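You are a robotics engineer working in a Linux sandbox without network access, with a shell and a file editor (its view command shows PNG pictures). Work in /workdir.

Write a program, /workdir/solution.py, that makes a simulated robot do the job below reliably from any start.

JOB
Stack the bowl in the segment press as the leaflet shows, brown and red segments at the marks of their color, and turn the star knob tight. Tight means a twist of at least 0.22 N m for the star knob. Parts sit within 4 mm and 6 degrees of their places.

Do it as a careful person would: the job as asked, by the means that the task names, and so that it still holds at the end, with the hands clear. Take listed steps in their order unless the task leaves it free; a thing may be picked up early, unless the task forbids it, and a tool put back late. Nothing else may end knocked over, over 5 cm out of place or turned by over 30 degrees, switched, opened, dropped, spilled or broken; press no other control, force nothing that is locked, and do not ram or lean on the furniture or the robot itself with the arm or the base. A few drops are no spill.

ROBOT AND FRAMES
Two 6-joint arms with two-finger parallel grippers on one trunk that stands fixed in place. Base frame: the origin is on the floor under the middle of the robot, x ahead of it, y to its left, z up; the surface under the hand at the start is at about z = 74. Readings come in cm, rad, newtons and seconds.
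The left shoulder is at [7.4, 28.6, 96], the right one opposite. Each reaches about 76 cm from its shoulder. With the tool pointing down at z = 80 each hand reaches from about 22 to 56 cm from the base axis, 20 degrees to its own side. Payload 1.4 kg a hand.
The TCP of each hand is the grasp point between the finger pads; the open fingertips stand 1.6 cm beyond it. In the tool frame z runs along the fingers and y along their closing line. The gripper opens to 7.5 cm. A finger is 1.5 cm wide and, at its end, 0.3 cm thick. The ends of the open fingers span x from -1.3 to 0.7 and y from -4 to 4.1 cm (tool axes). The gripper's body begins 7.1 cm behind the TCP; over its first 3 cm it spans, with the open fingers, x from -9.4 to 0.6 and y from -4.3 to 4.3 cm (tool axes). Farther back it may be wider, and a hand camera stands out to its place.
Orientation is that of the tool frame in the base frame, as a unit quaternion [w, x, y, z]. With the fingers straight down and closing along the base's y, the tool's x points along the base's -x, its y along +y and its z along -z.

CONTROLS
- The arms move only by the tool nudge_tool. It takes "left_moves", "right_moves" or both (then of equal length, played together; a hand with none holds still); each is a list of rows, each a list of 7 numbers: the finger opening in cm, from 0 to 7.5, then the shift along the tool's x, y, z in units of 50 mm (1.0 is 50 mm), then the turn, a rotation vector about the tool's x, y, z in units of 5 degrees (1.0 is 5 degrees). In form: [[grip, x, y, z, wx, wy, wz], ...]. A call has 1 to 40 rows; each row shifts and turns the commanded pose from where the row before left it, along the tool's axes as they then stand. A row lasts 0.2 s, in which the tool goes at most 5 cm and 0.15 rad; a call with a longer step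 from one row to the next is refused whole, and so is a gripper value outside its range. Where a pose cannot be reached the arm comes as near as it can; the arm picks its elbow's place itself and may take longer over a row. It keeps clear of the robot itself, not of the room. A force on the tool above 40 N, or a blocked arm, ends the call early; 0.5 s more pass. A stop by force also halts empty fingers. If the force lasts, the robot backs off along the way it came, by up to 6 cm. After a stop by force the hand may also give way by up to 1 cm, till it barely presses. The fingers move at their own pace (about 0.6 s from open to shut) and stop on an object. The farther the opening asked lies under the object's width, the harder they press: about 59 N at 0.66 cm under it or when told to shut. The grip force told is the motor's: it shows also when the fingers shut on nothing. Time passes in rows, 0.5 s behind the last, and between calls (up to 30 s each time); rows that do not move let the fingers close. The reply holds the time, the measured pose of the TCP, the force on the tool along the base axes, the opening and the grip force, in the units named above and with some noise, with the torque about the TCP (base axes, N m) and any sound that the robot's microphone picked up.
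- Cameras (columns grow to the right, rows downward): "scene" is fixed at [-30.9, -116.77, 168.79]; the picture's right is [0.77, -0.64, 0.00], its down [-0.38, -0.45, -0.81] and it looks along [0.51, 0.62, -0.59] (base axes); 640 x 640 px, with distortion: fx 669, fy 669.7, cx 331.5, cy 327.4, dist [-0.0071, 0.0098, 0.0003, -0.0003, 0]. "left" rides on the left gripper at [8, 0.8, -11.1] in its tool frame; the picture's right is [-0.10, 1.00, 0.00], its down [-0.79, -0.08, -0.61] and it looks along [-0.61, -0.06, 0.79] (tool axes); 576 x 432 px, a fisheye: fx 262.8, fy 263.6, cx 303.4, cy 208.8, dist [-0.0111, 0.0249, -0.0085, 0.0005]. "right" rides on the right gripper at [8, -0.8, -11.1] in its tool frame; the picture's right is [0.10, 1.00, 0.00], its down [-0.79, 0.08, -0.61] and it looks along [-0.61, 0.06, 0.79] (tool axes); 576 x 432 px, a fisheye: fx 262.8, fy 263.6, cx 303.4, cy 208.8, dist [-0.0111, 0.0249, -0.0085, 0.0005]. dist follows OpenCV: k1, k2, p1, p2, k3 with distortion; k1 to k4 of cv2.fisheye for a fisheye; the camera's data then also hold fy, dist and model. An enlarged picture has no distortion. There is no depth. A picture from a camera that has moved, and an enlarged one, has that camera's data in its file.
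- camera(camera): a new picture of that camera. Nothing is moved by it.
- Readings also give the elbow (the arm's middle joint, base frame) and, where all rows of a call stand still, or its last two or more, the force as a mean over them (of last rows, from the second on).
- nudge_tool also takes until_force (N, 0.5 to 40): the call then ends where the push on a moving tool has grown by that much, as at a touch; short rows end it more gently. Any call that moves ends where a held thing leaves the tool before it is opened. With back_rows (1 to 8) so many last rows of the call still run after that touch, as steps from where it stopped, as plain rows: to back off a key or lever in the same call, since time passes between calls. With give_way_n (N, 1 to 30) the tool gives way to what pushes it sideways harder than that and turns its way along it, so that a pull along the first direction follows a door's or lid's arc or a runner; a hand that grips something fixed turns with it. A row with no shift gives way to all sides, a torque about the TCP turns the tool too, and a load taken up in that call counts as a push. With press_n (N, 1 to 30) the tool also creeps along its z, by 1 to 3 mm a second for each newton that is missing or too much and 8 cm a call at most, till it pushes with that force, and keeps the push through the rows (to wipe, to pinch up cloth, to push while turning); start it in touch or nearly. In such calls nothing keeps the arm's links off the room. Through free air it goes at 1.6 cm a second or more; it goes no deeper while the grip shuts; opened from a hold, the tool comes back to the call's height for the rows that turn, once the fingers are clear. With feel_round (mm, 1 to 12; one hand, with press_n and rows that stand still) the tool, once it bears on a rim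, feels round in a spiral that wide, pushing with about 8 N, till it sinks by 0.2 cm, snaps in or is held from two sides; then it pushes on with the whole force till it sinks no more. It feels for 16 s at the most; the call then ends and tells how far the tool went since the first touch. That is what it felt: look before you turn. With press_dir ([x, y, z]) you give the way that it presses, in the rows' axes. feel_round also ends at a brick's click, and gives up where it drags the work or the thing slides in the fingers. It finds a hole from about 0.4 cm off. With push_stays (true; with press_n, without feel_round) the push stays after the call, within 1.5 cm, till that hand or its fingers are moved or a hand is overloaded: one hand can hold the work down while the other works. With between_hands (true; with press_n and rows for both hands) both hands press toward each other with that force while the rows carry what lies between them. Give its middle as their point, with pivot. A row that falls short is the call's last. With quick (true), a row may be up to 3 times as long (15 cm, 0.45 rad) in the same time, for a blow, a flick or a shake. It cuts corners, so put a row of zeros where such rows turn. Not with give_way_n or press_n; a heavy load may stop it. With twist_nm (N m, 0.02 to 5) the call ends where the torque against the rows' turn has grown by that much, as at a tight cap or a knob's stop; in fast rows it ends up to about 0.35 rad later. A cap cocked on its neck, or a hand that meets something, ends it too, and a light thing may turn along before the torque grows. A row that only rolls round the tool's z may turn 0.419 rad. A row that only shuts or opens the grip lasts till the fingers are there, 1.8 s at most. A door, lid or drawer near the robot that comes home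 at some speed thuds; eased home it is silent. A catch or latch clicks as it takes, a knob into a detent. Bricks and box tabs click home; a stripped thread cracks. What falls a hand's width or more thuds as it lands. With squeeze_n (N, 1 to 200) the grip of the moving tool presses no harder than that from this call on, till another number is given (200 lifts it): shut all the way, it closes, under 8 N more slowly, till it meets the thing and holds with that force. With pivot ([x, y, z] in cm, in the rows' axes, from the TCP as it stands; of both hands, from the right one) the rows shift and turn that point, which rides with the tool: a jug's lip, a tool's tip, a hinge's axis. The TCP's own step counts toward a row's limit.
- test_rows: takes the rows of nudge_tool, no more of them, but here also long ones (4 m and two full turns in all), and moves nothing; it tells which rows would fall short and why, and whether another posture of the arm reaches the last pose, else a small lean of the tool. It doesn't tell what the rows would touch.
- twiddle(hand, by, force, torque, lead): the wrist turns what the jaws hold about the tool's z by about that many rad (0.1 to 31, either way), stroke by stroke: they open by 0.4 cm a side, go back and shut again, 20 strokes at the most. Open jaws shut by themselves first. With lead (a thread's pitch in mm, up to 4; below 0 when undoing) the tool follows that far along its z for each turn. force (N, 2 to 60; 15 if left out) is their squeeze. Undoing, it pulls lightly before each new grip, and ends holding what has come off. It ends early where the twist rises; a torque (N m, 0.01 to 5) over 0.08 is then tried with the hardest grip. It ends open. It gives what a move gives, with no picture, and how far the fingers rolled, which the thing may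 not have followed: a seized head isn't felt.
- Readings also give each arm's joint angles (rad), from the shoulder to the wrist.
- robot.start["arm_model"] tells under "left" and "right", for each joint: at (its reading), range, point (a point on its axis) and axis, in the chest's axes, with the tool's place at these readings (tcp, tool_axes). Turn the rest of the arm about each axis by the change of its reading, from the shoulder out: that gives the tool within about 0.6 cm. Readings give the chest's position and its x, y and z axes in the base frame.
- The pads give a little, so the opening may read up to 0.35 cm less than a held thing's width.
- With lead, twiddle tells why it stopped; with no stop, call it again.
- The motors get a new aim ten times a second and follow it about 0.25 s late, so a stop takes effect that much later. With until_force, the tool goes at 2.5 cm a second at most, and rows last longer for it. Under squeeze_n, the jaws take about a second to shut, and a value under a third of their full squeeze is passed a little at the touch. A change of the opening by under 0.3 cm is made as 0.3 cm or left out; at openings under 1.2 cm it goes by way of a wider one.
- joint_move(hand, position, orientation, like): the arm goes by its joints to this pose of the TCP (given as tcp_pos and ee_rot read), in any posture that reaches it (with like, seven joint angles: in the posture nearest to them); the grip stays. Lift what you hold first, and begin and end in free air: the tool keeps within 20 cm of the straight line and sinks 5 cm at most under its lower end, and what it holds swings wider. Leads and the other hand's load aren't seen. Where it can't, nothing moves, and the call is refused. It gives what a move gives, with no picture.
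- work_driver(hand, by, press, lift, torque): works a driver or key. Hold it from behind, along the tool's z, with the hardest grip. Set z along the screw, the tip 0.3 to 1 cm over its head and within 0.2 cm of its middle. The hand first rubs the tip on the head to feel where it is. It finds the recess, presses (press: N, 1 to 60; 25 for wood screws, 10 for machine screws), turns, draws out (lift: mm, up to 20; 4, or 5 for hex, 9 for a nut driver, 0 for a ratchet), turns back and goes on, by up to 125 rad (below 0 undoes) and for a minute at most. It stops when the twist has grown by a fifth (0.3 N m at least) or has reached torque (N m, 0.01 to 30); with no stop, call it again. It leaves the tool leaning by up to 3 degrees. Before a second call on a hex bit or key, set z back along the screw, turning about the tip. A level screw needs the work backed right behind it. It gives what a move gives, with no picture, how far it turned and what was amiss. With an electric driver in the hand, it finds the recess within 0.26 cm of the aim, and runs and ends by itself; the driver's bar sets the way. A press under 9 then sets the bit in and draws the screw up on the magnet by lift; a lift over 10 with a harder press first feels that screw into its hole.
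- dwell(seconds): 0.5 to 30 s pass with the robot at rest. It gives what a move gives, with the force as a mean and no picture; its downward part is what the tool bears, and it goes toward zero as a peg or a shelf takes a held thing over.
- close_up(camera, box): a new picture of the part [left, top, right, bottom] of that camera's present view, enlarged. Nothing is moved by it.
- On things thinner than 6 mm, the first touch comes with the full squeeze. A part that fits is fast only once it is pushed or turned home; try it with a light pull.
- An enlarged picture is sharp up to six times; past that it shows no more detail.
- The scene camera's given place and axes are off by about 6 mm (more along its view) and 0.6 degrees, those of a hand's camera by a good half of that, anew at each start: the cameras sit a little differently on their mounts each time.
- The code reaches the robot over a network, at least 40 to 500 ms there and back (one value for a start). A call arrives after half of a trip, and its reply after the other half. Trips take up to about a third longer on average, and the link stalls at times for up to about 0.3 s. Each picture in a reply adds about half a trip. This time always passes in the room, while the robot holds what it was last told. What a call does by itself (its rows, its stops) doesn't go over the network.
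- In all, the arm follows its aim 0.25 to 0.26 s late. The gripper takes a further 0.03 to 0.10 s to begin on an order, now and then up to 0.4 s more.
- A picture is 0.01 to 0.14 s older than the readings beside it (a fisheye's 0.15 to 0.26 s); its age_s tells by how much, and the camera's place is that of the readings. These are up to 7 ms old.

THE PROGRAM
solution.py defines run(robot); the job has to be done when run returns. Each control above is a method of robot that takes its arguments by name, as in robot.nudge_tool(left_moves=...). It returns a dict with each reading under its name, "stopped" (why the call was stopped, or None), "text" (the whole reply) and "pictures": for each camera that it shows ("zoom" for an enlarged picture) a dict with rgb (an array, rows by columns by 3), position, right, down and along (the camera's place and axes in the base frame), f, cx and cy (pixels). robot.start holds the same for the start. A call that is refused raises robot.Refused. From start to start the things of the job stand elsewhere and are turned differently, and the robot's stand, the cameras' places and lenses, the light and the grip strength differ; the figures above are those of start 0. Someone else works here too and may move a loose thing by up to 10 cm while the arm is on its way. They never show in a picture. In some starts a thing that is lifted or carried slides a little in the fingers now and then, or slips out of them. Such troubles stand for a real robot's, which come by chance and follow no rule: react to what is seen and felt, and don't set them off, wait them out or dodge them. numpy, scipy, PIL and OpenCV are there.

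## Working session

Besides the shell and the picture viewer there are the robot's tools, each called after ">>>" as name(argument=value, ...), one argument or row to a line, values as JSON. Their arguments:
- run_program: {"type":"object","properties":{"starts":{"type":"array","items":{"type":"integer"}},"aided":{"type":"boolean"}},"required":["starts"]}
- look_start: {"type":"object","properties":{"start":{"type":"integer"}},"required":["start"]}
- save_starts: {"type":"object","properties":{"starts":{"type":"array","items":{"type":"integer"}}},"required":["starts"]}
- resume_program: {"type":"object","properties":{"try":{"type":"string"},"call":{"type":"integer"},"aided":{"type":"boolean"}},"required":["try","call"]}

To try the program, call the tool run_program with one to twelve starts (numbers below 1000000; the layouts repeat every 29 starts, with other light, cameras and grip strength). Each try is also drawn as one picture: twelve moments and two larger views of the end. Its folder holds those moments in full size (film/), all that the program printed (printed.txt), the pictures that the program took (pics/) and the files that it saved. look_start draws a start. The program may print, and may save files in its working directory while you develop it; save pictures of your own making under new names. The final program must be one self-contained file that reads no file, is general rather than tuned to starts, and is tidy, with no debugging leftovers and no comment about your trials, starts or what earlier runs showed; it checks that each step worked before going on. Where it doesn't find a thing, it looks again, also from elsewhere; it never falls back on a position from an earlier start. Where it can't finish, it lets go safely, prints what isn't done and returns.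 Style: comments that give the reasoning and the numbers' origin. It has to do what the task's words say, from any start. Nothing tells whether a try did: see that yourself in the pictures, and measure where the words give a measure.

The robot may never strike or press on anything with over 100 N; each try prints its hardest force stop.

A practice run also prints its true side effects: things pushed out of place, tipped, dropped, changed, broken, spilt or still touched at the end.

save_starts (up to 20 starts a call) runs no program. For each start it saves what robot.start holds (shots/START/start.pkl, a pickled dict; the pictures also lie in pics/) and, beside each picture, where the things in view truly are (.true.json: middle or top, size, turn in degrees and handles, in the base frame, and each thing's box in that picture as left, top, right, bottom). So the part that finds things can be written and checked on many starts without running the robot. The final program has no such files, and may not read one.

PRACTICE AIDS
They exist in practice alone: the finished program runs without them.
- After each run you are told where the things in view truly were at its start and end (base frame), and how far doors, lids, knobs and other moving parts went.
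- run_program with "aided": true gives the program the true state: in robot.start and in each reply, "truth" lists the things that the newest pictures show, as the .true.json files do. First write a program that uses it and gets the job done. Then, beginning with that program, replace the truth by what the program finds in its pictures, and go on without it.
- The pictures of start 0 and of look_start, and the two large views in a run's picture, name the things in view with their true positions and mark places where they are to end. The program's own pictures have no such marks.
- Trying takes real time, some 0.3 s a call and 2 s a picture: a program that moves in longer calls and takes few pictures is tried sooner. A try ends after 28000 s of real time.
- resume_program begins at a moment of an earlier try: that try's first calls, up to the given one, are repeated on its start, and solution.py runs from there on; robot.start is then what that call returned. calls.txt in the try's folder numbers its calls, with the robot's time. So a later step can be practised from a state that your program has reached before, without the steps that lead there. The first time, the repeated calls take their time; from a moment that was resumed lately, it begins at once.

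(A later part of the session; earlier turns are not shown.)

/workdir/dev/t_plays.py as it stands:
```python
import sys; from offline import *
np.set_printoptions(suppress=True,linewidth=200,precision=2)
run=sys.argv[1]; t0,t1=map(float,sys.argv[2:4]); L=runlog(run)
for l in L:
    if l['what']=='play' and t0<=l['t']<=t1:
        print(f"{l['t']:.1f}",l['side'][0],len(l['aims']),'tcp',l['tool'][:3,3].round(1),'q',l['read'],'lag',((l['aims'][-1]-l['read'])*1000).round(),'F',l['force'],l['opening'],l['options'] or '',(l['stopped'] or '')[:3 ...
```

>>> run_program(
  starts=[61,64,75,84,79,82,66,68,76,63,83,72],
  aided=true,
)

```text
start 61: the program ran to its end; ended at 1970 s after 1062 calls; force stops 0; side effects: none; picture: runs/025_start61/film.png
truly, at the start (base frame, cm): segment press middle [28.7, -20.0, 83.3], turned -90.0 degrees; maple segment middle [20.7, -3.1, 76.6], turned -65.0 degrees; walnut segment middle [20.0, 13.4, 76.6], turned 50.0 degrees; maple segment middle [20.1, 2.6, 76.6], turned -121.0 degrees; padauk segment middle [23.1, 27.9, 75.1], turned 2.0 degrees; maple segment middle [27.7, -5.0, 76.6], turned -89.0 degrees; walnut segment middle [27.7, 8.6, 76.6], turned -93.0 degrees; maple segment middle [27.7, 1.8, 76.6], turned -86.0 degrees; padauk segment middle [27.7, 15.4, 76.6], turned -90.0 degrees; maple segment middle [34.4, -2.5, 76.6], turned 161.0 degrees; walnut segment middle [33.9, 8.6, 76.6], turned -87.0 degrees; maple segment middle [34.9, 3.5, 76.6], turned 0.0 degrees; padauk segment middle [32.4, 21.5, 76.6], turned -154.0 degrees; centering spider middle [51.6, 4.7, 79.0], turned 138.0 degrees; large walnut ring middle [27.3, -40.0, 76.4], turned -90.0 degrees; middle maple ring middle [35.1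, -60.9, 76.4], turned -165.0 degrees
truly, at the end (base frame, cm): segment press middle [28.7, -20.0, 83.3], turned -90.0 degrees; maple segment middle [25.3, -25.7, 79.1], turned 150.0 degrees; walnut segment middle [23.0, -16.7, 79.1], turned 59.0 degrees; maple segment middle [32.1, -14.3, 79.1], turned -30.0 degrees; padauk segment middle [34.5, -23.3, 79.1], turned 60.0 degrees; maple segment middle [35.4, -20.1, 79.1], turned -90.0 degrees; walnut segment middle [28.6, -26.6, 79.1], turned 180.0 degrees; maple segment middle [32.0, -25.8, 79.1], turned -150.0 degrees; padauk segment middle [28.7, -13.3, 79.1], turned 0.0 degrees; maple segment middle [22.2, -20.0, 79.1], turned 90.0 degrees; walnut segment middle [34.5, -16.7, 79.1], turned -60.0 degrees; maple segment middle [25.5, -14.2, 79.1], turned 30.0 degrees; padauk segment middle [22.9, -23.2, 79.1], turned 120.0 degrees; centering spider middle [27.8, -19.4, 82.1], turned 150.0 degrees; large walnut ring middle [28.7, -20.1, 81.1], turned -2.0 degrees; middle maple ring middle [28.8, -20.1, 83.0], turned 149.0 degrees

start 64: the program ran to its end; ended at 1494 s after 946 calls; force stops 0; side effects: none; picture: runs/025_start64/film.png
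truly, at the start (base frame, cm): segment press middle [38.7, -20.0, 83.3], turned -90.0 degrees; maple segment middle [25.4, -4.9, 75.2], turned 127.0 degrees; walnut segment middle [31.5, 8.6, 76.6], turned -88.0 degrees; maple segment middle [30.8, 2.7, 76.6], turned 58.0 degrees; padauk segment middle [28.6, 15.1, 76.6], turned 130.0 degrees; maple segment middle [36.4, -6.0, 76.6], turned 168.0 degrees; walnut segment middle [36.2, 9.9, 76.6], turned -141.0 degrees; maple segment middle [37.7, 1.8, 76.6], turned -86.0 degrees; padauk segment middle [37.9, 21.8, 76.6], turned -88.0 degrees; maple segment middle [45.5, -3.7, 76.6], turned 144.0 degrees; walnut segment middle [43.9, 8.6, 76.6], turned -87.0 degrees; maple segment middle [43.9, 1.8, 76.6], turned -91.0 degrees; padauk segment middle [43.9, 15.4, 76.6], turned -95.0 degrees; centering spider middle [52.7, 11.9, 79.0], turned -25.0 degrees; large walnut ring middle [37.3, -40.0, 76.4], turned -90.0 degrees; middle maple ring middle [49.8, -64.1, 76.2], turned -115.0 degrees
truly, at the end (base frame, cm): segment press middle [38.7, -20.0, 83.3], turned -90.0 degrees; maple segment middle [42.1, -14.2, 79.1], turned 150.0 degrees; walnut segment middle [38.6, -26.6, 79.1], turned 180.0 degrees; maple segment middle [32.1, -19.9, 79.1], turned 90.0 degrees; padauk segment middle [38.7, -13.3, 79.1], turned 0.0 degrees; maple segment middle [45.3, -20.0, 79.1], turned -90.0 degrees; walnut segment middle [44.5, -16.7, 79.1], turned -60.0 degrees; maple segment middle [41.9, -25.8, 79.1], turned -150.0 degrees; padauk segment middle [44.4, -23.4, 79.1], turned -120.0 degrees; maple segment middle [35.4, -14.2, 79.1], turned 30.0 degrees; walnut segment middle [33.0, -16.7, 79.1], turned 60.0 degrees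; maple segment middle [35.3, -25.7, 79.1], turned 150.0 degrees; padauk segment middle [32.9, -23.3, 79.1], turned 120.0 degrees; centering spider middle [38.7, -21.1, 82.1], turned -90.0 degrees; large walnut ring middle [38.7, -20.1, 81.1], turned -30.0 degrees; middle maple ring middle [38.8, -20.0, 83.0], turned -91.0 degrees

start 75: the program ran to its end; ended at 2044 s after 1229 calls; force stops 1, the hardest at 52 N; side effects: none; picture: runs/025_start75/film.png
truly, at the start (base frame, cm): segment press middle [38.7, -20.0, 83.3], turned -90.0 degrees; maple segment middle [25.4, -6.3, 75.2], turned 93.0 degrees; walnut segment middle [31.5, 8.6, 76.6], turned -88.0 degrees; maple segment middle [31.5, 1.8, 76.6], turned -92.0 degrees; padauk segment middle [31.5, 15.4, 76.6], turned -85.0 degrees; maple segment middle [39.4, -6.0, 76.6], turned 103.0 degrees; walnut segment middle [38.9, 9.3, 76.6], turned -156.0 degrees; maple segment middle [37.7, 1.8, 76.6], turned -86.0 degrees; padauk segment middle [39.2, 25.6, 75.2], turned -13.0 degrees; maple segment middle [43.9, -5.0, 76.6], turned -94.0 degrees; walnut segment middle [43.9, 8.6, 76.6], turned -87.0 degrees; maple segment middle [43.9, 1.8, 76.6], turned -91.0 degrees; padauk segment middle [41.4, 18.2, 76.6], turned 131.0 degrees; centering spider middle [53.3, 13.8, 79.0], turned 14.0 degrees; large walnut ring middle [37.3, -40.0, 76.4], turned -90.0 degrees; middle maple ring middle [45.0, -55.5, 76.4], turned -90.0 degrees
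truly, at the end (base frame, cm): segment press middle [41.1, -22.6, 83.3], turned -83.0 degrees; maple segment middle [43.6, -16.5, 79.1], turned 157.0 degrees; walnut segment middle [41.9, -29.1, 79.1], turned -173.0 degrees; maple segment middle [47.7, -21.8, 79.1], turned -83.0 degrees; padauk segment middle [35.8, -26.6, 79.1], turned 127.0 degrees; maple segment middle [37.1, -17.3, 79.1], turned 37.0 degrees; walnut segment middle [46.3, -18.7, 79.1], turned -52.0 degrees; maple segment middle [45.0, -27.9, 79.1], turned -143.0 degrees; padauk segment middle [47.2, -25.2, 79.1], turned -112.0 degrees; maple segment middle [34.5, -23.4, 79.1], turned 97.0 degrees; walnut segment middle [35.0, -20.1, 79.1], turned 67.0 degrees; maple segment middle [38.5, -28.8, 79.1], turned 157.0 degrees; padauk segment middle [40.2, -16.1, 79.1], turned 8.0 degrees; centering spider middle [40.0, -22.2, 82.1], turned 157.0 degrees; large walnut ring middle [37.5, -40.5, 76.4], turned -91.0 degrees; middle maple ring middle [45.0, -55.5, 76.4], turned -90.0 degrees
Stopped: dev: too many failures
Not done: 1 x walnut ring not in the press
Not done: 1 x maple ring not in the press
Not done: 1 x padauk ring not in the press
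Not done: 1 x base disc not in the press
Not done: 1 x washer not in the press
Not done: 1 x star knob not in the press
Not done: the star knob is not tight

start 84: the program ran to its end; ended at 1536 s after 864 calls; force stops 0; side effects: none; picture: runs/025_start84/film.png
truly, at the start (base frame, cm): segment press middle [33.7, -25.0, 83.3], turned -90.0 degrees; maple segment middle [20.2, -14.1, 75.2], turned -29.0 degrees; walnut segment middle [24.2, 2.9, 76.6], turned 146.0 degrees; maple segment middle [26.5, -3.2, 76.6], turned -92.0 degrees; padauk segment middle [23.6, 11.2, 76.6], turned 56.0 degrees; maple segment middle [29.0, -9.9, 76.6], turned -75.0 degrees; walnut segment middle [30.6, 3.9, 76.6], turned 136.0 degrees; maple segment middle [32.7, -3.2, 76.6], turned -86.0 degrees; padauk segment middle [31.4, 21.1, 75.5], turned 152.0 degrees; maple segment middle [40.8, -10.9, 76.6], turned -2.0 degrees; walnut segment middle [40.5, 4.4, 76.6], turned 145.0 degrees; maple segment middle [38.9, -3.2, 76.6], turned -91.0 degrees; padauk segment middle [38.9, 10.4, 76.6], turned -95.0 degrees; centering spider middle [50.0, -2.1, 79.0], turned -28.0 degrees; large walnut ring middle [32.3, -45.0, 76.4], turned -90.0 degrees; middle maple ring middle [40.0, -60.5, 76.4], turned -90.0 degrees
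truly, at the end (base frame, cm): segment press middle [33.7, -25.0, 83.3], turned -90.0 degrees; maple segment middle [37.1, -19.3, 79.1], turned 149.0 degrees; walnut segment middle [33.6, -31.6, 79.1], turned 180.0 degrees; maple segment middle [30.4, -30.7, 79.1], turned 150.0 degrees; padauk segment middle [33.8, -18.3, 79.1], turned 0.0 degrees; maple segment middle [27.1, -24.9, 79.1], turned 90.0 degrees; walnut segment middle [28.0, -21.6, 79.1], turned 60.0 degrees; maple segment middle [40.3, -25.0, 79.1], turned -91.0 degrees; padauk segment middle [39.4, -28.4, 79.1], turned -120.0 degrees; maple segment middle [30.4, -19.2, 79.1], turned 30.0 degrees; walnut segment middle [39.5, -21.7, 79.1], turned -60.0 degrees; maple segment middle [37.0, -30.8, 79.1], turned -151.0 degrees; padauk segment middle [28.0, -28.2, 79.1], turned 120.0 degrees; centering spider middle [33.7, -26.2, 82.1], turned -90.0 degrees; large walnut ring middle [33.8, -25.0, 81.1], turned -2.0 degrees; middle maple ring middle [33.7, -25.1, 83.0], turned -91.0 degrees

start 79: the program ran to its end; ended at 2019 s after 1230 calls; force stops 0; side effects: none; picture: runs/025_start79/film.png
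truly, at the start (base frame, cm): segment press middle [36.0, -20.0, 83.3], turned -90.0 degrees; maple segment middle [31.5, -5.0, 76.6], turned -95.0 degrees; walnut segment middle [31.5, 8.6, 76.6], turned -88.0 degrees; maple segment middle [32.9, 3.0, 76.6], turned -137.0 degrees; padauk segment middle [25.8, 17.3, 75.2], turned 43.0 degrees; maple segment middle [37.5, -6.9, 76.6], turned -41.0 degrees; walnut segment middle [39.0, 10.3, 76.6], turned -147.0 degrees; maple segment middle [39.1, 3.6, 76.6], turned -87.0 degrees; padauk segment middle [35.1, 20.0, 76.6], turned -110.0 degrees; maple segment middle [43.9, -5.0, 76.6], turned -94.0 degrees; walnut segment middle [43.9, 8.6, 76.6], turned -87.0 degrees; maple segment middle [43.9, 1.8, 76.6], turned -91.0 degrees; padauk segment middle [45.4, 20.2, 76.6], turned 133.0 degrees; centering spider middle [59.1, -11.1, 79.0], turned -161.0 degrees; large walnut ring middle [37.3, -40.0, 76.4], turned -90.0 degrees; middle maple ring middle [44.5, -62.1, 76.4], turned 3.0 degrees
truly, at the end (base frame, cm): segment press middle [36.0, -20.0, 83.3], turned -91.0 degrees; maple segment middle [29.5, -19.9, 79.1], turned 89.0 degrees; walnut segment middle [35.9, -26.7, 79.1], turned 179.0 degrees; maple segment middle [39.3, -25.8, 79.1], turned -151.0 degrees; padauk segment middle [41.7, -23.4, 79.1], turned -121.0 degrees; maple segment middle [32.8, -14.3, 79.1], turned 29.0 degrees; walnut segment middle [41.9, -16.8, 79.1], turned -61.0 degrees; maple segment middle [32.6, -25.7, 79.1], turned 149.0 degrees; padauk segment middle [36.1, -13.4, 79.1], turned 0.0 degrees; maple segment middle [42.7, -20.1, 79.1], turned -91.0 degrees; walnut segment middle [30.3, -16.7, 79.1], turned 59.0 degrees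; maple segment middle [39.4, -14.3, 79.1], turned -31.0 degrees; padauk segment middle [30.3, -23.2, 79.1], turned 120.0 degrees; centering spider middle [36.1, -21.2, 82.1], turned -91.0 degrees; large walnut ring middle [36.2, -20.0, 81.1], turned 59.0 degrees; middle maple ring middle [36.1, -20.1, 83.0], turned -31.0 degrees

start 82: the program ran to its end; ended at 2068 s after 1167 calls; force stops 0; side effects: none; picture: runs/025_start82/film.png
truly, at the start (base frame, cm): segment press middle [43.7, -20.0, 83.3], turned -90.0 degrees; maple segment middle [36.5, -5.0, 76.6], turned -95.0 degrees; walnut segment middle [31.1, 10.8, 75.2], turned -106.0 degrees; maple segment middle [36.5, 1.8, 76.6], turned -92.0 degrees; padauk segment middle [31.5, 14.9, 75.2], turned -95.0 degrees; maple segment middle [43.0, -3.2, 76.6], turned 161.0 degrees; walnut segment middle [42.7, 8.6, 76.6], turned -93.0 degrees; maple segment middle [42.7, 1.8, 76.6], turned -86.0 degrees; padauk segment middle [40.2, 21.3, 76.6], turned -136.0 degrees; maple segment middle [48.9, -5.0, 76.6], turned -94.0 degrees; walnut segment middle [47.4, 12.4, 76.6], turned 67.0 degrees; maple segment middle [48.9, 1.8, 76.6], turned -91.0 degrees; padauk segment middle [48.5, 21.4, 76.6], turned 69.0 degrees; centering spider middle [66.3, 5.7, 79.0], turned 171.0 degrees; large walnut ring middle [42.3, -40.0, 76.4], turned -90.0 degrees; middle maple ring middle [49.5, -63.7, 76.3], turned 119.0 degrees
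truly, at the end (base frame, cm): segment press middle [43.7, -20.0, 83.3], turned -90.0 degrees; maple segment middle [37.0, -19.9, 79.1], turned 90.0 degrees; walnut segment middle [49.5, -16.7, 79.1], turned 120.0 degrees; maple segment middle [50.3, -20.1, 79.1], turned -90.0 degrees; padauk segment middle [49.4, -23.4, 79.1], turned -120.0 degrees; maple segment middle [47.0, -25.8, 79.1], turned -150.0 degrees; walnut segment middle [43.6, -26.6, 79.1], turned 180.0 degrees; maple segment middle [40.3, -25.7, 79.1], turned 150.0 degrees; padauk segment middle [37.9, -23.3, 79.1], turned 119.0 degrees; maple segment middle [47.0, -14.3, 79.1], turned -30.0 degrees; walnut segment middle [38.0, -16.6, 79.1], turned 60.0 degrees; padauk segment middle [43.8, -13.4, 79.1], turned 0.0 degrees; centering spider middle [42.7, -19.4, 82.1], turned 149.0 degrees; large walnut ring middle [43.8, -19.9, 81.1], turned 59.0 degrees; middle maple ring middle [43.6, -19.9, 83.0], turned 149.0 degrees; small padauk ring middle [43.7, -19.9, 84.9], turned -31.0 degrees

start 66: the program ran to its end; ended at 2352 s after 1392 calls; force stops 0; side effects: none; picture: runs/025_start66/film.png
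truly, at the start (base frame, cm): segment press middle [46.9, -19.9, 83.3], turned -90.0 degrees; maple segment middle [42.1, -6.9, 76.6], turned -93.0 degrees; walnut segment middle [39.9, 8.7, 76.6], turned -88.0 degrees; maple segment middle [39.9, 1.9, 76.6], turned -92.0 degrees; padauk segment middle [38.9, 26.1, 75.2], turned 7.0 degrees; maple segment middle [46.0, -4.9, 76.6], turned -89.0 degrees; walnut segment middle [45.0, 10.6, 76.6], turned 176.0 degrees; maple segment middle [46.1, 1.9, 76.6], turned -86.0 degrees; padauk segment middle [46.9, 16.8, 76.6], turned -61.0 degrees; maple segment middle [52.2, -5.0, 76.6], turned -94.0 degrees; walnut segment middle [52.3, 8.6, 76.6], turned -87.0 degrees; maple segment middle [52.3, 1.8, 76.6], turned -91.0 degrees; padauk segment middle [52.8, 18.0, 76.6], turned 105.0 degrees; centering spider middle [71.6, -20.1, 79.0], turned 179.0 degrees; large walnut ring middle [45.4, -39.9, 76.4], turned -90.0 degrees; middle maple ring middle [53.8, -61.7, 76.4], turned -101.0 degrees
truly, at the end (base frame, cm): segment press middle [46.9, -19.9, 83.3], turned -90.0 degrees; maple segment middle [53.5, -20.1, 79.1], turned -90.0 degrees; walnut segment middle [46.8, -26.6, 79.1], turned 180.0 degrees; maple segment middle [40.3, -19.9, 79.1], turned 89.0 degrees; padauk segment middle [52.6, -23.4, 79.1], turned -120.0 degrees; maple segment middle [50.2, -25.7, 79.1], turned -151.0 degrees; walnut segment middle [52.7, -16.7, 79.1], turned -61.0 degrees; maple segment middle [43.5, -25.6, 79.1], turned 150.0 degrees; padauk segment middle [47.0, -13.3, 79.1], turned 0.0 degrees; maple segment middle [43.6, -14.2, 79.1], turned 29.0 degrees; walnut segment middle [41.2, -16.6, 79.1], turned 60.0 degrees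; maple segment middle [50.2, -14.2, 79.1], turned -31.0 degrees; padauk segment middle [41.1, -23.2, 79.1], turned 120.0 degrees; centering spider middle [45.9, -19.3, 82.1], turned 149.0 degrees; large walnut ring middle [47.0, -19.8, 81.1], turned 119.0 degrees; middle maple ring middle [46.9, -20.0, 83.0], turned -121.0 degrees

start 68: the program ran to its end; ended at 1552 s after 834 calls; force stops 0; side effects: none; picture: runs/025_start68/film.png
truly, at the start (base frame, cm): segment press middle [38.7, -20.0, 83.3], turned -90.0 degrees; maple segment middle [31.5, -5.0, 76.6], turned -95.0 degrees; walnut segment middle [31.5, 8.6, 76.6], turned -88.0 degrees; maple segment middle [26.1, 0.9, 75.2], turned 86.0 degrees; padauk segment middle [37.0, 25.2, 75.5], turned 162.0 degrees; maple segment middle [37.7, -5.0, 76.6], turned -89.0 degrees; walnut segment middle [37.7, 8.6, 76.6], turned -93.0 degrees; maple segment middle [37.7, 1.8, 76.6], turned -86.0 degrees; padauk segment middle [37.3, 16.8, 76.6], turned 72.0 degrees; maple segment middle [43.9, -5.0, 76.6], turned -94.0 degrees; walnut segment middle [43.4, 6.9, 76.6], turned 30.0 degrees; maple segment middle [43.9, 1.8, 76.6], turned -91.0 degrees; padauk segment middle [50.2, 25.6, 75.2], turned -8.0 degrees; centering spider middle [59.3, 0.9, 79.0], turned 91.0 degrees; large walnut ring middle [37.3, -40.0, 76.4], turned -90.0 degrees; middle maple ring middle [45.0, -55.5, 76.4], turned -90.0 degrees
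truly, at the end (base frame, cm): segment press middle [38.7, -20.0, 83.3], turned -90.0 degrees; maple segment middle [35.4, -25.7, 79.1], turned 150.0 degrees; walnut segment middle [38.7, -26.6, 79.1], turned 180.0 degrees; maple segment middle [35.4, -14.2, 79.1], turned -150.0 degrees; padauk segment middle [33.0, -23.3, 79.1], turned 120.0 degrees; maple segment middle [42.0, -25.8, 79.1], turned -150.0 degrees; walnut segment middle [44.5, -16.7, 79.1], turned -60.0 degrees; maple segment middle [45.3, -20.0, 79.1], turned -90.0 degrees; padauk segment middle [38.7, -13.3, 79.1], turned 0.0 degrees; maple segment middle [32.1, -19.9, 79.1], turned 90.0 degrees; walnut segment middle [33.0, -16.6, 79.1], turned 60.0 degrees; maple segment middle [42.0, -14.3, 79.1], turned -30.0 degrees; centering spider middle [39.8, -19.4, 82.1], turned 30.0 degrees; large walnut ring middle [38.8, -20.0, 81.1], turned 89.0 degrees; middle maple ring middle [38.8, -20.1, 83.0], turned -151.0 degrees; small padauk ring middle [38.8, -19.9, 84.9], turned 0.0 degrees

start 76: the program ran to its end; ended at 1791 s after 1004 calls; force stops 0; side effects: none; picture: runs/025_start76/film.png
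truly, at the start (base frame, cm): segment press middle [43.7, -20.0, 83.3], turned -90.0 degrees; maple segment middle [36.5, -5.0, 76.6], turned -95.0 degrees; walnut segment middle [37.3, 7.6, 76.6], turned 84.0 degrees; maple segment middle [30.7, 5.1, 75.2], turned 75.0 degrees; padauk segment middle [38.8, 22.6, 76.6], turned -91.0 degrees; maple segment middle [42.7, -5.0, 76.6], turned -89.0 degrees; walnut segment middle [42.7, 8.6, 76.6], turned -93.0 degrees; maple segment middle [42.7, 1.8, 76.6], turned -86.0 degrees; padauk segment middle [45.1, 19.8, 76.6], turned -140.0 degrees; maple segment middle [48.9, -5.0, 76.6], turned -94.0 degrees; walnut segment middle [47.9, 7.4, 76.6], turned -75.0 degrees; maple segment middle [48.7, 0.4, 76.6], turned 127.0 degrees; padauk segment middle [50.9, 26.0, 75.5], turned 173.0 degrees; centering spider middle [60.1, 14.6, 79.0], turned -176.0 degrees; large walnut ring middle [42.3, -40.0, 76.4], turned -90.0 degrees; middle maple ring middle [48.0, -64.2, 76.2], turned 1.0 degrees
truly, at the end (base frame, cm): segment press middle [43.7, -20.0, 83.3], turned -90.0 degrees; maple segment middle [37.0, -19.9, 79.1], turned 90.0 degrees; walnut segment middle [38.0, -16.7, 79.1], turned 60.0 degrees; maple segment middle [47.0, -14.3, 79.1], turned -31.0 degrees; padauk segment middle [37.9, -23.2, 79.1], turned 120.0 degrees; maple segment middle [46.9, -25.8, 79.1], turned -150.0 degrees; walnut segment middle [43.6, -26.6, 79.1], turned 180.0 degrees; maple segment middle [40.3, -25.7, 79.1], turned 150.0 degrees; padauk segment middle [43.8, -13.3, 79.1], turned 0.0 degrees; maple segment middle [50.3, -20.0, 79.1], turned -91.0 degrees; walnut segment middle [49.5, -16.7, 79.1], turned -60.0 degrees; maple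 segment middle [40.4, -14.2, 79.1], turned 30.0 degrees; padauk segment middle [49.4, -23.4, 79.1], turned -120.0 degrees; centering spider middle [42.7, -19.4, 82.1], turned 150.0 degrees; large walnut ring middle [43.8, -20.0, 81.1], turned 89.0 degrees; middle maple ring middle [43.7, -20.0, 83.0], turned 29.0 degrees

start 63: the program ran to its end; ended at 1549 s after 843 calls; force stops 0; side effects: none; picture: runs/025_start63/film.png
truly, at the start (base frame, cm): segment press middle [36.3, -21.6, 83.3], turned -92.0 degrees; maple segment middle [29.6, -6.4, 76.6], turned -97.0 degrees; walnut segment middle [28.7, 8.1, 76.6], turned 8.0 degrees; maple segment middle [29.8, 0.4, 76.6], turned -94.0 degrees; padauk segment middle [28.3, 16.0, 76.6], turned -160.0 degrees; maple segment middle [35.8, -6.6, 76.6], turned -91.0 degrees; walnut segment middle [36.2, 7.0, 76.6], turned -95.0 degrees; maple segment middle [34.8, -0.7, 76.6], turned -167.0 degrees; padauk segment middle [37.3, 16.0, 76.6], turned 54.0 degrees; maple segment middle [42.0, -6.8, 76.6], turned -96.0 degrees; walnut segment middle [42.4, 6.8, 76.6], turned -89.0 degrees; maple segment middle [40.4, 0.5, 76.6], turned -71.0 degrees; padauk segment middle [43.2, 24.2, 75.2], turned -164.0 degrees; centering spider middle [58.6, -3.5, 79.0], turned -91.0 degrees; large walnut ring middle [34.3, -41.6, 76.4], turned -92.0 degrees; middle maple ring middle [41.5, -57.3, 76.4], turned -92.0 degrees
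truly, at the end (base frame, cm): segment press middle [36.4, -21.6, 83.3], turned -92.0 degrees; maple segment middle [43.0, -21.9, 79.1], turned -92.0 degrees; walnut segment middle [30.8, -18.1, 79.1], turned 58.0 degrees; maple segment middle [29.7, -21.4, 79.1], turned 88.0 degrees; padauk segment middle [30.5, -24.7, 79.1], turned 118.0 degrees; maple segment middle [39.9, -16.0, 79.1], turned -32.0 degrees; walnut segment middle [36.1, -28.3, 79.1], turned 178.0 degrees; maple segment middle [39.5, -27.5, 79.1], turned -152.0 degrees; padauk segment middle [36.7, -15.0, 79.1], turned -2.0 degrees; maple segment middle [33.3, -15.8, 79.1], turned 28.0 degrees; walnut segment middle [42.2, -18.6, 79.1], turned -62.0 degrees; maple segment middle [32.9, -27.2, 79.1], turned 147.0 degrees; padauk segment middle [42.0, -25.1, 79.1], turned -122.0 degrees; centering spider middle [36.4, -22.8, 82.1], turned -92.0 degrees; large walnut ring middle [36.5, -21.6, 81.1], turned -3.0 degrees; middle maple ring middle [36.5, -21.6, 83.0], turned -153.0 degrees

start 83: the program ran to its end; ended at 1847 s after 1187 calls; force stops 0; side effects: none; picture: runs/025_start83/film.png
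truly, at the start (base frame, cm): segment press middle [30.2, -19.5, 83.3], turned 173.0 degrees; maple segment middle [25.6, -6.2, 76.6], turned -170.0 degrees; walnut segment middle [26.5, 8.6, 76.6], turned -88.0 degrees; maple segment middle [24.1, 1.4, 76.6], turned 140.0 degrees; padauk segment middle [20.5, 18.5, 75.5], turned -124.0 degrees; maple segment middle [32.7, -5.0, 76.6], turned -89.0 degrees; walnut segment middle [32.7, 8.6, 76.6], turned -93.0 degrees; maple segment middle [32.7, 1.8, 76.6], turned -86.0 degrees; padauk segment middle [35.8, 21.5, 76.6], turned 41.0 degrees; maple segment middle [39.9, -4.9, 76.6], turned -2.0 degrees; walnut segment middle [38.9, 8.6, 76.6], turned -87.0 degrees; maple segment middle [37.1, 2.0, 76.6], turned -100.0 degrees; padauk segment middle [40.5, 14.3, 76.6], turned 162.0 degrees; centering spider middle [53.8, 0.6, 79.0], turned 36.0 degrees; large walnut ring middle [32.3, -40.0, 76.4], turned -90.0 degrees; middle maple ring middle [40.0, -55.5, 76.4], turned -90.0 degrees
truly, at the end (base frame, cm): segment press middle [30.2, -19.5, 83.3], turned 173.0 degrees; maple segment middle [35.4, -23.5, 79.1], turned -127.0 degrees; walnut segment middle [32.7, -25.6, 79.1], turned -157.0 degrees; maple segment middle [24.1, -22.0, 79.1], turned 113.0 degrees; padauk segment middle [26.1, -24.8, 79.1], turned -37.0 degrees; maple segment middle [36.2, -16.9, 79.1], turned -67.0 degrees; walnut segment middle [34.2, -14.3, 79.1], turned -37.0 degrees; maple segment middle [29.3, -26.1, 79.1], turned 173.0 degrees; padauk segment middle [27.6, -13.4, 79.1], turned 23.0 degrees; maple segment middle [31.0, -12.9, 79.1], turned -7.0 degrees; walnut segment middle [23.6, -18.6, 79.1], turned 83.0 degrees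; maple segment middle [24.9, -15.5, 79.1], turned 53.0 degrees; padauk segment middle [36.7, -20.3, 79.1], turned -97.0 degrees; centering spider middle [29.0, -19.4, 82.1], turned 173.0 degrees; large walnut ring middle [30.1, -19.6, 81.1], turned -39.0 degrees; middle maple ring middle [30.2, -19.6, 83.0], turned -99.0 degrees

start 72: the program ran to its end; ended at 1399 s after 775 calls; force stops 0; side effects: none; picture: runs/025_start72/film.png
truly, at the start (base frame, cm): segment press middle [33.7, -25.0, 83.3], turned -90.0 degrees; maple segment middle [20.8, -11.1, 75.5], turned -63.0 degrees; walnut segment middle [26.5, 3.6, 76.6], turned -88.0 degrees; maple segment middle [26.5, -3.2, 76.6], turned -92.0 degrees; padauk segment middle [29.7, 15.8, 76.6], turned -9.0 degrees; maple segment middle [32.7, -10.0, 76.6], turned -89.0 degrees; walnut segment middle [32.7, 3.6, 76.6], turned -93.0 degrees; maple segment middle [32.7, -3.2, 76.6], turned -86.0 degrees; padauk segment middle [32.7, 10.4, 76.6], turned -90.0 degrees; maple segment middle [38.9, -10.0, 76.6], turned -94.0 degrees; walnut segment middle [37.4, 7.4, 76.6], turned -180.0 degrees; maple segment middle [37.9, -1.6, 76.6], turned -103.0 degrees; padauk segment middle [37.3, 13.4, 76.6], turned -140.0 degrees; centering spider middle [53.1, -2.7, 79.0], turned 136.0 degrees; large walnut ring middle [32.3, -45.0, 76.4], turned -90.0 degrees; middle maple ring middle [40.0, -60.5, 76.4], turned -90.0 degrees
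truly, at the end (base frame, cm): segment press middle [33.7, -25.0, 83.3], turned -90.0 degrees; maple segment middle [30.4, -19.3, 79.1], turned -150.0 degrees; walnut segment middle [27.9, -21.7, 79.1], turned 60.0 degrees; maple segment middle [37.0, -30.8, 79.1], turned -150.0 degrees; padauk segment middle [27.9, -28.3, 79.1], turned 120.0 degrees; maple segment middle [40.3, -25.1, 79.1], turned -90.0 degrees; walnut segment middle [33.7, -31.6, 79.1], turned 179.0 degrees; maple segment middle [30.3, -30.7, 79.1], turned 150.0 degrees; padauk segment middle [39.4, -28.4, 79.1], turned -120.0 degrees; maple segment middle [37.0, -19.3, 79.1], turned -30.0 degrees; walnut segment middle [39.4, -21.7, 79.1], turned -60.0 degrees; maple segment middle [27.1, -24.9, 79.1], turned 90.0 degrees; padauk segment middle [33.8, -18.4, 79.1], turned 0.0 degrees; centering spider middle [34.7, -24.5, 82.1], turned 30.0 degrees; large walnut ring middle [33.8, -25.0, 81.1], turned 0.0 degrees; middle maple ring middle [33.7, -25.1, 83.0], turned -121.0 degrees
```

```bash
cd /workdir; cp -r dev/src dev/src_run025; grep -vE ' (step|gate|stall) ' runs/025_start75/trace.txt | awk '$1>1330' | cut -c1-190 | head -90
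```

```text
1334.2 z368    PRESS NOT SEEN
1360.6 z374    held 0.7 314 [ 0.3 -0.1  2.3  0.1 -3.6  0. ] open 0.55
1367.3 z375    PRESS NOT SEEN
1388.6 z381    held 0.72 314 [ 0.   0.  -0.  -0.1 -0.  -0.1] open 0.55
1393.5 z382    PRESS NOT SEEN
1417.8 z388    held 0.74 318 [ 0.  -0.1  2.7 -0.1 -3.9  0. ] open 0.53
1421.1 z389    PRESS NOT SEEN
1446.3 z394 SET ASIDE
1458.1 z394 HUNT spider [38.9  3.8 81.1] False
1471.7 z395   -> [39.1  4.3 79.1]
1471.7 z395 PLAN [call 963] spider [39.1  4.3 79.1] t0 lean 10 pinch 1 right -> seat 60 effort 0 lean 10 cost 11 cpu 100 wall 1870
1485.8 z396    refit TARGET spider [39.1  4.3 79.1] 0.88 [ 1.7  0.9  3.8  0.3 -0.3  0.3]
1485.8 z396    level right 3.78 3.76
1493.7 z397    held 0.77 315 [ 0.6 -0.2 -1.1 -0.1 -0.2 -0.3] open 0.53
1499.9 z398    PRESS NOT SEEN
1522.4 z404    held 0.72 315 [ 0.   0.1 -0.   0.1 -0.1  0.3] open 0.53
1525.7 z405    PRESS NOT SEEN
1549.3 z411    held 0.75 315 [ 0.   0.  -0.1 -0.1  0.1 -0.1] open 0.53
1553.4 z412    PRESS NOT SEEN
1575.3 z418    held 0.8 315 [-0.  -0.   0.   0.  -0.1  0.1] open 0.53
1579.2 z419    PRESS NOT SEEN
1598.0 z425    held 0.75 315 [ 0.   0.   0.  -0.   0.1 -0.1] open 0.53
1602.9 z426    PRESS NOT SEEN
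1627.3 z432    held 0.74 315 [0. 0. 0. 0. 0. 0.] open 0.53
1633.0 z433    PRESS NOT SEEN
1660.4 z439    held 0.8 315 [-0.  -0.   0.  -0.1 -0.1 -0. ] open 0.53
1665.9 z440    PRESS NOT SEEN
1689.0 z445 SET ASIDE
1699.9 z445 HUNT spider [38.7  3.6 81. ] False
1714.1 z446   -> [39.2  3.1 79.2]
1714.1 z446 PLAN [call 1069] spider [39.2  3.1 79.2] t0 lean 10 pinch 1 right -> seat 60 effort 0 lean 10 cost 11 cpu 112 wall 2105
1727.5 z447    refit TARGET spider [39.2  3.1 79.2] 0.91 [ 2.6  1.2  2.9  0.6 -0.1  0.2]
1727.5 z447    level right 4.18 4.15
1738.0 z448    held 0.78 309 [-0.3 -0.2 -0.1 -0.9 -0.2  0.1] open 0.55
1742.0 z449    PRESS NOT SEEN
1767.8 z455    held 0.68 316 [ 0.4  0.   2.6 -0.2 -4.   0.1] open 0.55
1772.5 z456    PRESS NOT SEEN
1796.2 z462    held 0.76 316 [-0.   0.   0.1 -0.  -0.  -0.1] open 0.55
1799.2 z463    PRESS NOT SEEN
1821.7 z469    held 0.74 316 [ 0.   0.   0.  -0.   0.1 -0. ] open 0.55
1826.9 z470    PRESS NOT SEEN
1848.5 z476    held 0.72 316 [-0.  -0.   0.1 -0.1 -0.  -0. ] open 0.55
1854.3 z477    PRESS NOT SEEN
1883.6 z483    held 0.73 316 [ 0.  -0.  -0.   0.1 -0.   0. ] open 0.55
1890.5 z484    PRESS NOT SEEN
1913.1 z490    held 0.78 321 [ 0.   0.   2.2 -0.1 -3.5 -0.1] open 0.53
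1918.6 z491    PRESS NOT SEEN
1935.4 z496 SET ASIDE
1945.7 z496 HUNT spider [38.8  3.6 80.7] False
1960.5 z497   -> [38.7  3.4 79.2]
1960.5 z497 PLAN [call 1177] spider [38.7  3.4 79.2] t0 lean 25 pinch 1 right -> seat 60 effort 0 lean 25 cost 13 cpu 125 wall 2325
1973.5 z498    refit TARGET spider [38.7  3.4 79.2] 0.87 [ 4.   2.   2.1  0.5 -0.4 -0.1]
1973.5 z498    level right 3.55 3.54
1982.9 z499    held 0.86 272 [-1.6  0.2  0.2  0.   0.2 -0.4] open 0.55
1990.3 z500    PRESS NOT SEEN
1996.5 z501    press right 0.74 628 [-25.6  26.9   1.3  -0.3  -0.1  -7.1]
2003.7 z503    held 0.84 271 [-0.1 -0.1  0.2  0.3  0.1  0.1] open 0.55
2003.7 z503 REPLAN False
2003.7 z503   -> right -> seat 60 effort 0 lean 25
2024.1 z512 down [-0.   0.6 -0.2  0.3 -0.2  0.3]
2031.2 z513 seat [-0.2 -0.4 -0.4  0.2  0.4  0.3] [ 0.3 -1.5  2.9]
2035.1 z514 LEFT spider [ 0.  -0.3  0.3 -0.   0.1  0.1] 0.88 385
2043.8 z514 END cpu 128.77 wall 2408.73
```

```bash
cd /workdir; awk '$1>1100 && $1<1340' runs/025_start75/trace.txt | cut -c1-200 | tail -48; grep -c . runs/025_start75/trace.txt; grep '!!' runs/025_start75/trace.txt | cut -c1-260
```

```text
1119.3 z310   stall [   1.     1.6 -127.2    1.    -0.6    0.3] [-1.   2.6  0. ]
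1121.8 z310   step [ -0.2  -1.4 -13.5   0.6  -0.1   0.4] [  5.  -10.7   0.9]
1121.8 z311   stall [  -0.3   -2.5 -129.1    0.5   -0.     0.2] [-1.4 -0.7  0. ]
1124.3 z311   step [  0.5   0.9 -12.6   1.1  -0.4   0.6] [  6.8 -15.3   2.7]
1124.3 z312   stall [   1.2    1.3 -127.9    1.2   -0.4    0.8] [0.2 1.1 0. ]
1124.3 z313 down [  1.1   1.6 -12.4   1.2  -0.4   0.8]
1126.2 z314    held 0.9 274 [ 0.7  0.  -1.3  0.2 -0.3  0. ] open 0.55
1127.8 z315 gate [-2.1 -2.1 -7.  -0.4 -0.3 -0.5]
1129.5 z316 gate [ 1.2 -0.3 -5.9 -0.2 -1.   0.1]
1131.2 z317 gate [ 0.3 -1.  -4.2 -0.5 -0.9 -0.1]
1132.6 z318 gate [ 0.4 -0.9 -4.1 -0.5 -0.9 -0.1]
1134.1 z319 gate [ 1.  -1.1  5.2 -1.2 -1.3 -0.2]
1135.5 z320 gate [-0.2  0.2  2.5 -0.9 -1.1 -0.3]
1138.4 z320   step [ 0.5 -0.8 -8.   0.4 -0.1 -0.3] [  7.7 -15.3   3. ]
1139.6 z320   step [ 0.1 -0.6 -7.2  0.6 -0.  -0.3] [  6.9 -14.1   3.1]
1139.6 z321   stall [   0.4   -1.  -122.2    0.5   -0.    -0.3] [ 0.5 -1.3  0. ]
1141.1 z321   step [ 0.4 -0.4 -6.8  0.5 -0.  -0.2] [ 4.5 -8.8  0.9]
1141.1 z322   stall [   0.3   -0.7 -122.4    0.5    0.    -0.3] [ 0.9 -2.2  0. ]
1142.6 z322   step [ 0.6 -0.2 -4.5  0.5  0.  -0.2] [  6.9 -13.    2.7]
1143.8 z322   step [ 0.3 -0.7 -2.7  0.3  0.2  0.1] [  6.1 -12.8   2.3]
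1145.0 z322   step [ 0.2 -0.4 -1.7  0.4  0.4  0.2] [  7.2 -14.6   3.3]
1147.6 z322   step [ 0.2 -0.3 -1.4  0.2  0.4  0.4] [-6.4 11.7 -1.6]
1147.6 z323   stall [   0.3   -0.5 -117.1    0.3    0.4    0.4] [ 0.5 -0.9  0. ]
1147.6 z324 down [ 0.3 -0.4 -1.5  0.3  0.4  0.4]
1152.7 z325    held 0.84 270 [ 2.   0.   2.9 -0.6  8.6  0.5] open 0.55
1152.7 z325    PRESS NOT SEEN
1152.7 z325 seat [ -23.1   25.7 -113.4    4.4    3.5   -2.1] [-6.3  5.2 22.9]
1152.7 z325    !! nudge_tool stops so far: 1, the hardest at 52 N stopped in row 1 (left hand): the force on the tool passed its limit at 52 N (the readings are from after the stop)
1157.6 z326    PRESS NOT SEEN
1157.6 z326 LEFT spider [ 0.2 -0.1  0.2 -0.3  0.  -2. ] 0.2 380
1166.3 z327    PRESS NOT SEEN
1166.3 z327 LEFT spider [-0.5 -0.4  0.3  0.2  0.  -0.9] 0.14 365
1177.5 z328    PRESS NOT SEEN
1177.5 z328 LEFT spider [-0.2 -0.2 -0.2  0.1  0.1  0.4] 0.13 434
1180.2 z329    PRESS NOT SEEN
1180.2 z329 LEFT spider [ 0.2 -0.4  0.6  0.   0.1  0.4] 0.11 359
1180.2 z329 HUNT spider [ 39.2 -20.2  82.3] False
1235.6 z344   -> [ 41.6 -23.   82.2]
1235.6 z344 PLAN [call 830] spider [ 41.6 -23.   82.2] t0 lean 10 pinch 1 right -> seat 60 effort 0 lean 10 cost 11 cpu 86 wall 1617
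1241.0 z345    refit TARGET spider [ 41.6 -23.   82.2] 0.63 [-0.3  1.   1.6  0.2 -0.1 -0.1]
1251.0 z346    held 0.76 316 [ 0.4 -0.   0.3  0.1  0.1 -0.1] open 0.55
1252.6 z347    PRESS NOT SEEN
1273.5 z353    held 0.79 316 [ 0.   0.  -0.1  0.1 -0.1 -0. ] open 0.55
1276.8 z354    PRESS NOT SEEN
1301.3 z360    held 0.73 316 [ 0.   0.   0.1  0.   0.2 -0. ] open 0.55
1306.3 z361    PRESS NOT SEEN
1329.9 z367    held 0.75 316 [-0.  -0.   0.  -0.1 -0.  -0. ] open 0.55
1334.2 z368    PRESS NOT SEEN
519
1152.7 z325    !! nudge_tool stops so far: 1, the hardest at 52 N stopped in row 1 (left hand): the force on the tool passed its limit at 52 N (the readings are from after the stop)
```

```bash
cd /workdir/dev; python3 t_plays.py 25_75 1134 1160 2>&1 | cut -c1-200; grep -n 'PLAN' ../runs/025_start75/trace.txt | awk '$2>950 && $2<1240' | cut -c1-200; grep -vE ' (step|gate|stall) ' ../runs/025_start75/trace.txt | awk '$1>1040 && $1<1120' | cut -c1-200
```

```text
1134.1 l 3 tcp [ 36.2 -18.5  95.2] q [1.07 0.9  0.74 0.95 1.92 0.46] lag [  5.  28. -34.   9.  21.  10.] F [-5.83 14.19 -4.63] 0.55  
1135.5 l 3 tcp [ 36.3 -18.5  95.4] q [1.07 0.9  0.73 0.96 1.92 0.46] lag [  5.  24. -33.  12.  22.  10.] F [-6.97 15.29 -5.59] 0.55  
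1138.4 l 10 tcp [ 36.1 -18.3  95.1] q [1.07 0.83 0.88 0.84 1.93 0.45] lag [  4. -43.   7. -28.  18. -13.] F [  7.67 -15.26   3.01] 0.55  
1139.6 l 3 tcp [ 36.2 -18.4  95. ] q [1.07 0.83 0.89 0.83 1.93 0.45] lag [  4. -41.  14. -39.  19. -13.] F [  6.9  -14.12   3.07] 0.55  
1141.1 l 3 tcp [ 36.2 -18.4  95. ] q [1.07 0.83 0.89 0.83 1.93 0.45] lag [  4. -42.  20. -48.  19. -11.] F [ 4.46 -8.76  0.93] 0.55  
1142.6 l 3 tcp [ 36.1 -18.4  94.7] q [1.07 0.83 0.9  0.82 1.93 0.45] lag [  4. -42.   8. -41.  18. -12.] F [  6.88 -13.04   2.72] 0.55  
1143.8 l 3 tcp [ 36.2 -18.4  94.6] q [1.07 0.83 0.91 0.82 1.93 0.45] lag [  4. -41.   8. -38.  18. -10.] F [  6.07 -12.76   2.29] 0.55  
1145.0 l 3 tcp [ 36.2 -18.4  94.4] q [1.07 0.82 0.93 0.8  1.93 0.44] lag [  3. -34.  -4. -25.  17.  -7.] F [  7.21 -14.64   3.3 ] 0.55  
1147.6 l 10 tcp [ 36.2 -18.4  94.4] q [1.07 0.83 0.92 0.8  1.93 0.44] lag [  3.  35. -33. -28.  18.  -3.] F [-6.41 11.71 -1.55] 0.55  
1152.7 l 20 tcp [ 38.4 -21.1  93.6] q [1.08 0.79 1.16 0.39 2.02 0.43] lag [ -8. 146.  65.  22. -69.  30.] F [-6.28  5.18 22.9 ] 0.55  
1155.2 l 1 tcp [ 36.6 -18.7  82.2] q [1.08 0.93 1.22 0.39 1.98 0.44] lag [ -6.   2.   3.  13. -28.  21.] F [0.2 1.6 1.2] 3.15  stopped in row 1 (left hand): 
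1157.6 l 9 tcp [ 36.9 -19.2  87.5] q [1.08 0.87 1.13 0.52 1.98 0.44] lag [  1. -39. -27.  25.   1.   0.] F [-0.36  0.2  -4.91] 3.15  
364: 969.4 z281 PLAN [call 697] maple segment [25.8 -6.1 75.5] t89 lean 44 pinch 1 left -> [34.5 -2.3] t90 effort 1 lean 40 cost 53 cpu 69 wall 1341
1048.7 z290    refit TARGET maple segment [34.1 -2.7 76.8] 0.97 [-0.4  1.8  0.1  0.5 -0.2  0.3]
1048.7 z290    level right 2.07 2.06
1058.9 z291    held 0.94 106 [-0.   0.   0.5 -0.4 -0.   0.1] open 2.3
1075.2 z299 down [-0.6  0.3 -0.9 -0.1 -0.5  0.2]
1079.1 z300 LEFT maple segment [ 0.1  0.2 -0.1  0.   0.   0.1] 0.92 91
1079.1 z300 PLAN [call 760] spider [53.1 13.5 79. ] t0 lean 40 pinch 1 left -> seat 60 effort 0 lean 40 cost 21 cpu 74 wall 1449
1093.2 z301    refit TARGET spider [53.1 13.5 79. ] 0.85 [-1.3 -0.6  0.9  0.1  0.3  0.6]
1101.0 z302    held 0.83 274 [-0.7 -0.1  0.1 -0.1  0.4  0.2] open 0.55
```

```bash
cd /workdir/dev; cat src/35_press.py | sed -n 28,90p; python3 show.py 25_75 4 330 raw 325 326 348 349 350 351 352 501
```

```text
PRESS = press_shape()


def from_above(views, level, corner, cells, cell):
    """The views laid onto a level plane, rows along x and columns along y, and which cells they cover."""
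    rows, columns = np.mgrid[:cells[0], :cells[1]]
    points = np.stack([corner[0] + cell * rows, corner[1] + cell * columns, np.full(rows.shape, level)], -1)
    picture, seen = np.zeros(points.shape, np.float32), np.zeros(rows.shape, bool)
    for view in views:
        pixels = view.project(points).astype(np.float32)
        shown = view.shows(pixels) & ~seen
        smooth = cv2.GaussianBlur(view.rgb, (0, 0), 2.0)
        picture[shown] = cv2.remap(smooth, pixels, None, cv2.INTER_LINEAR)[shown]
        seen |= shown
    return picture, seen


def guess_press(views, near, reach):
    """The pose within reach of near at which a drawing of the press from above fits best, and how well."""
    cell, half = 0.5, 23
    cells = 2 * (int(reach / cell) + half) + 1
    corner = np.asarray(near[:2]) - cell * (cells // 2)
    picture, seen = from_above(views, BOARD + FLOOR, corner, (cells, cells), cell)
    if seen.sum() < 500:
        return 0.0, None
    picture[~seen] = np.median(picture[seen], axis=0)

    def features(rgb):
        red = np.maximum(rgb[..., 0] - rgb[..., 1], 0)
        return cv2.GaussianBlur(np.dstack([rgb[..., 1], 2 * red]), (0, 0), 1.0)

    picture, best = features(picture), (0.0, None)
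    for yaw in np.arange(0, 120, 5) * DEG:
        drawing = np.full((2 * half + 1, 2 * half + 1, 3), 90, np.float32)
        patches = [(0, regular(9.2), (200, 200, 200))]
        patches += [(angle, mark, (75, 60, 55) if number % 2 else (200, 60, 50))
                    for number, angle in enumerate(POCKETS[::2]) for mark in (FLOOR_MARK, FENCE_MARK)]
        for angle, polygon, colour in patches:
            pixels = (np.array(polygon) @ turn(Z * (yaw + angle))[:2, :2].T / cell + half)[:, ::-1]
            cv2.fillConvexPoly(drawing, np.round(16 * pixels).astype(np.int32), colour, shift=4)
        scores = cv2.matchTemplate(picture, features(drawing), cv2.TM_CCOEFF_NORMED)
        row, column = np.unravel_index(scores.argmax(), scores.shape)
        if scores[row, column] > best[0]:
            place = corner + cell * (np.array([row, column]) + half)
            best = float(scores[row, column]), pose(turn(Z * yaw), [*place, BOARD])
    return best


def find_press(view, near, reach, hiders=()):
    """Fit the press to a view that shows all of it. The marks repeat every 120 degrees; the base does not."""
    score, guess = guess_press([view], near, reach)
    if score < 0.3:
        return Fit(None)
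    loose = [3, 3, 3, 0.1, 0.1, 0.1]
    rough = fit_edges(view, PRESS, guess, loose, 24).pose
    turned = [rough @ spin(Z * third * 120 * DEG) for third in range(3)]
    fits = [fit_edges(view, PRESS, T, loose, 8, [(solids, T @ seat) for solids, seat in hiders]) for T in turned]
    return max(fits, key=lambda fit: fit.match)
```

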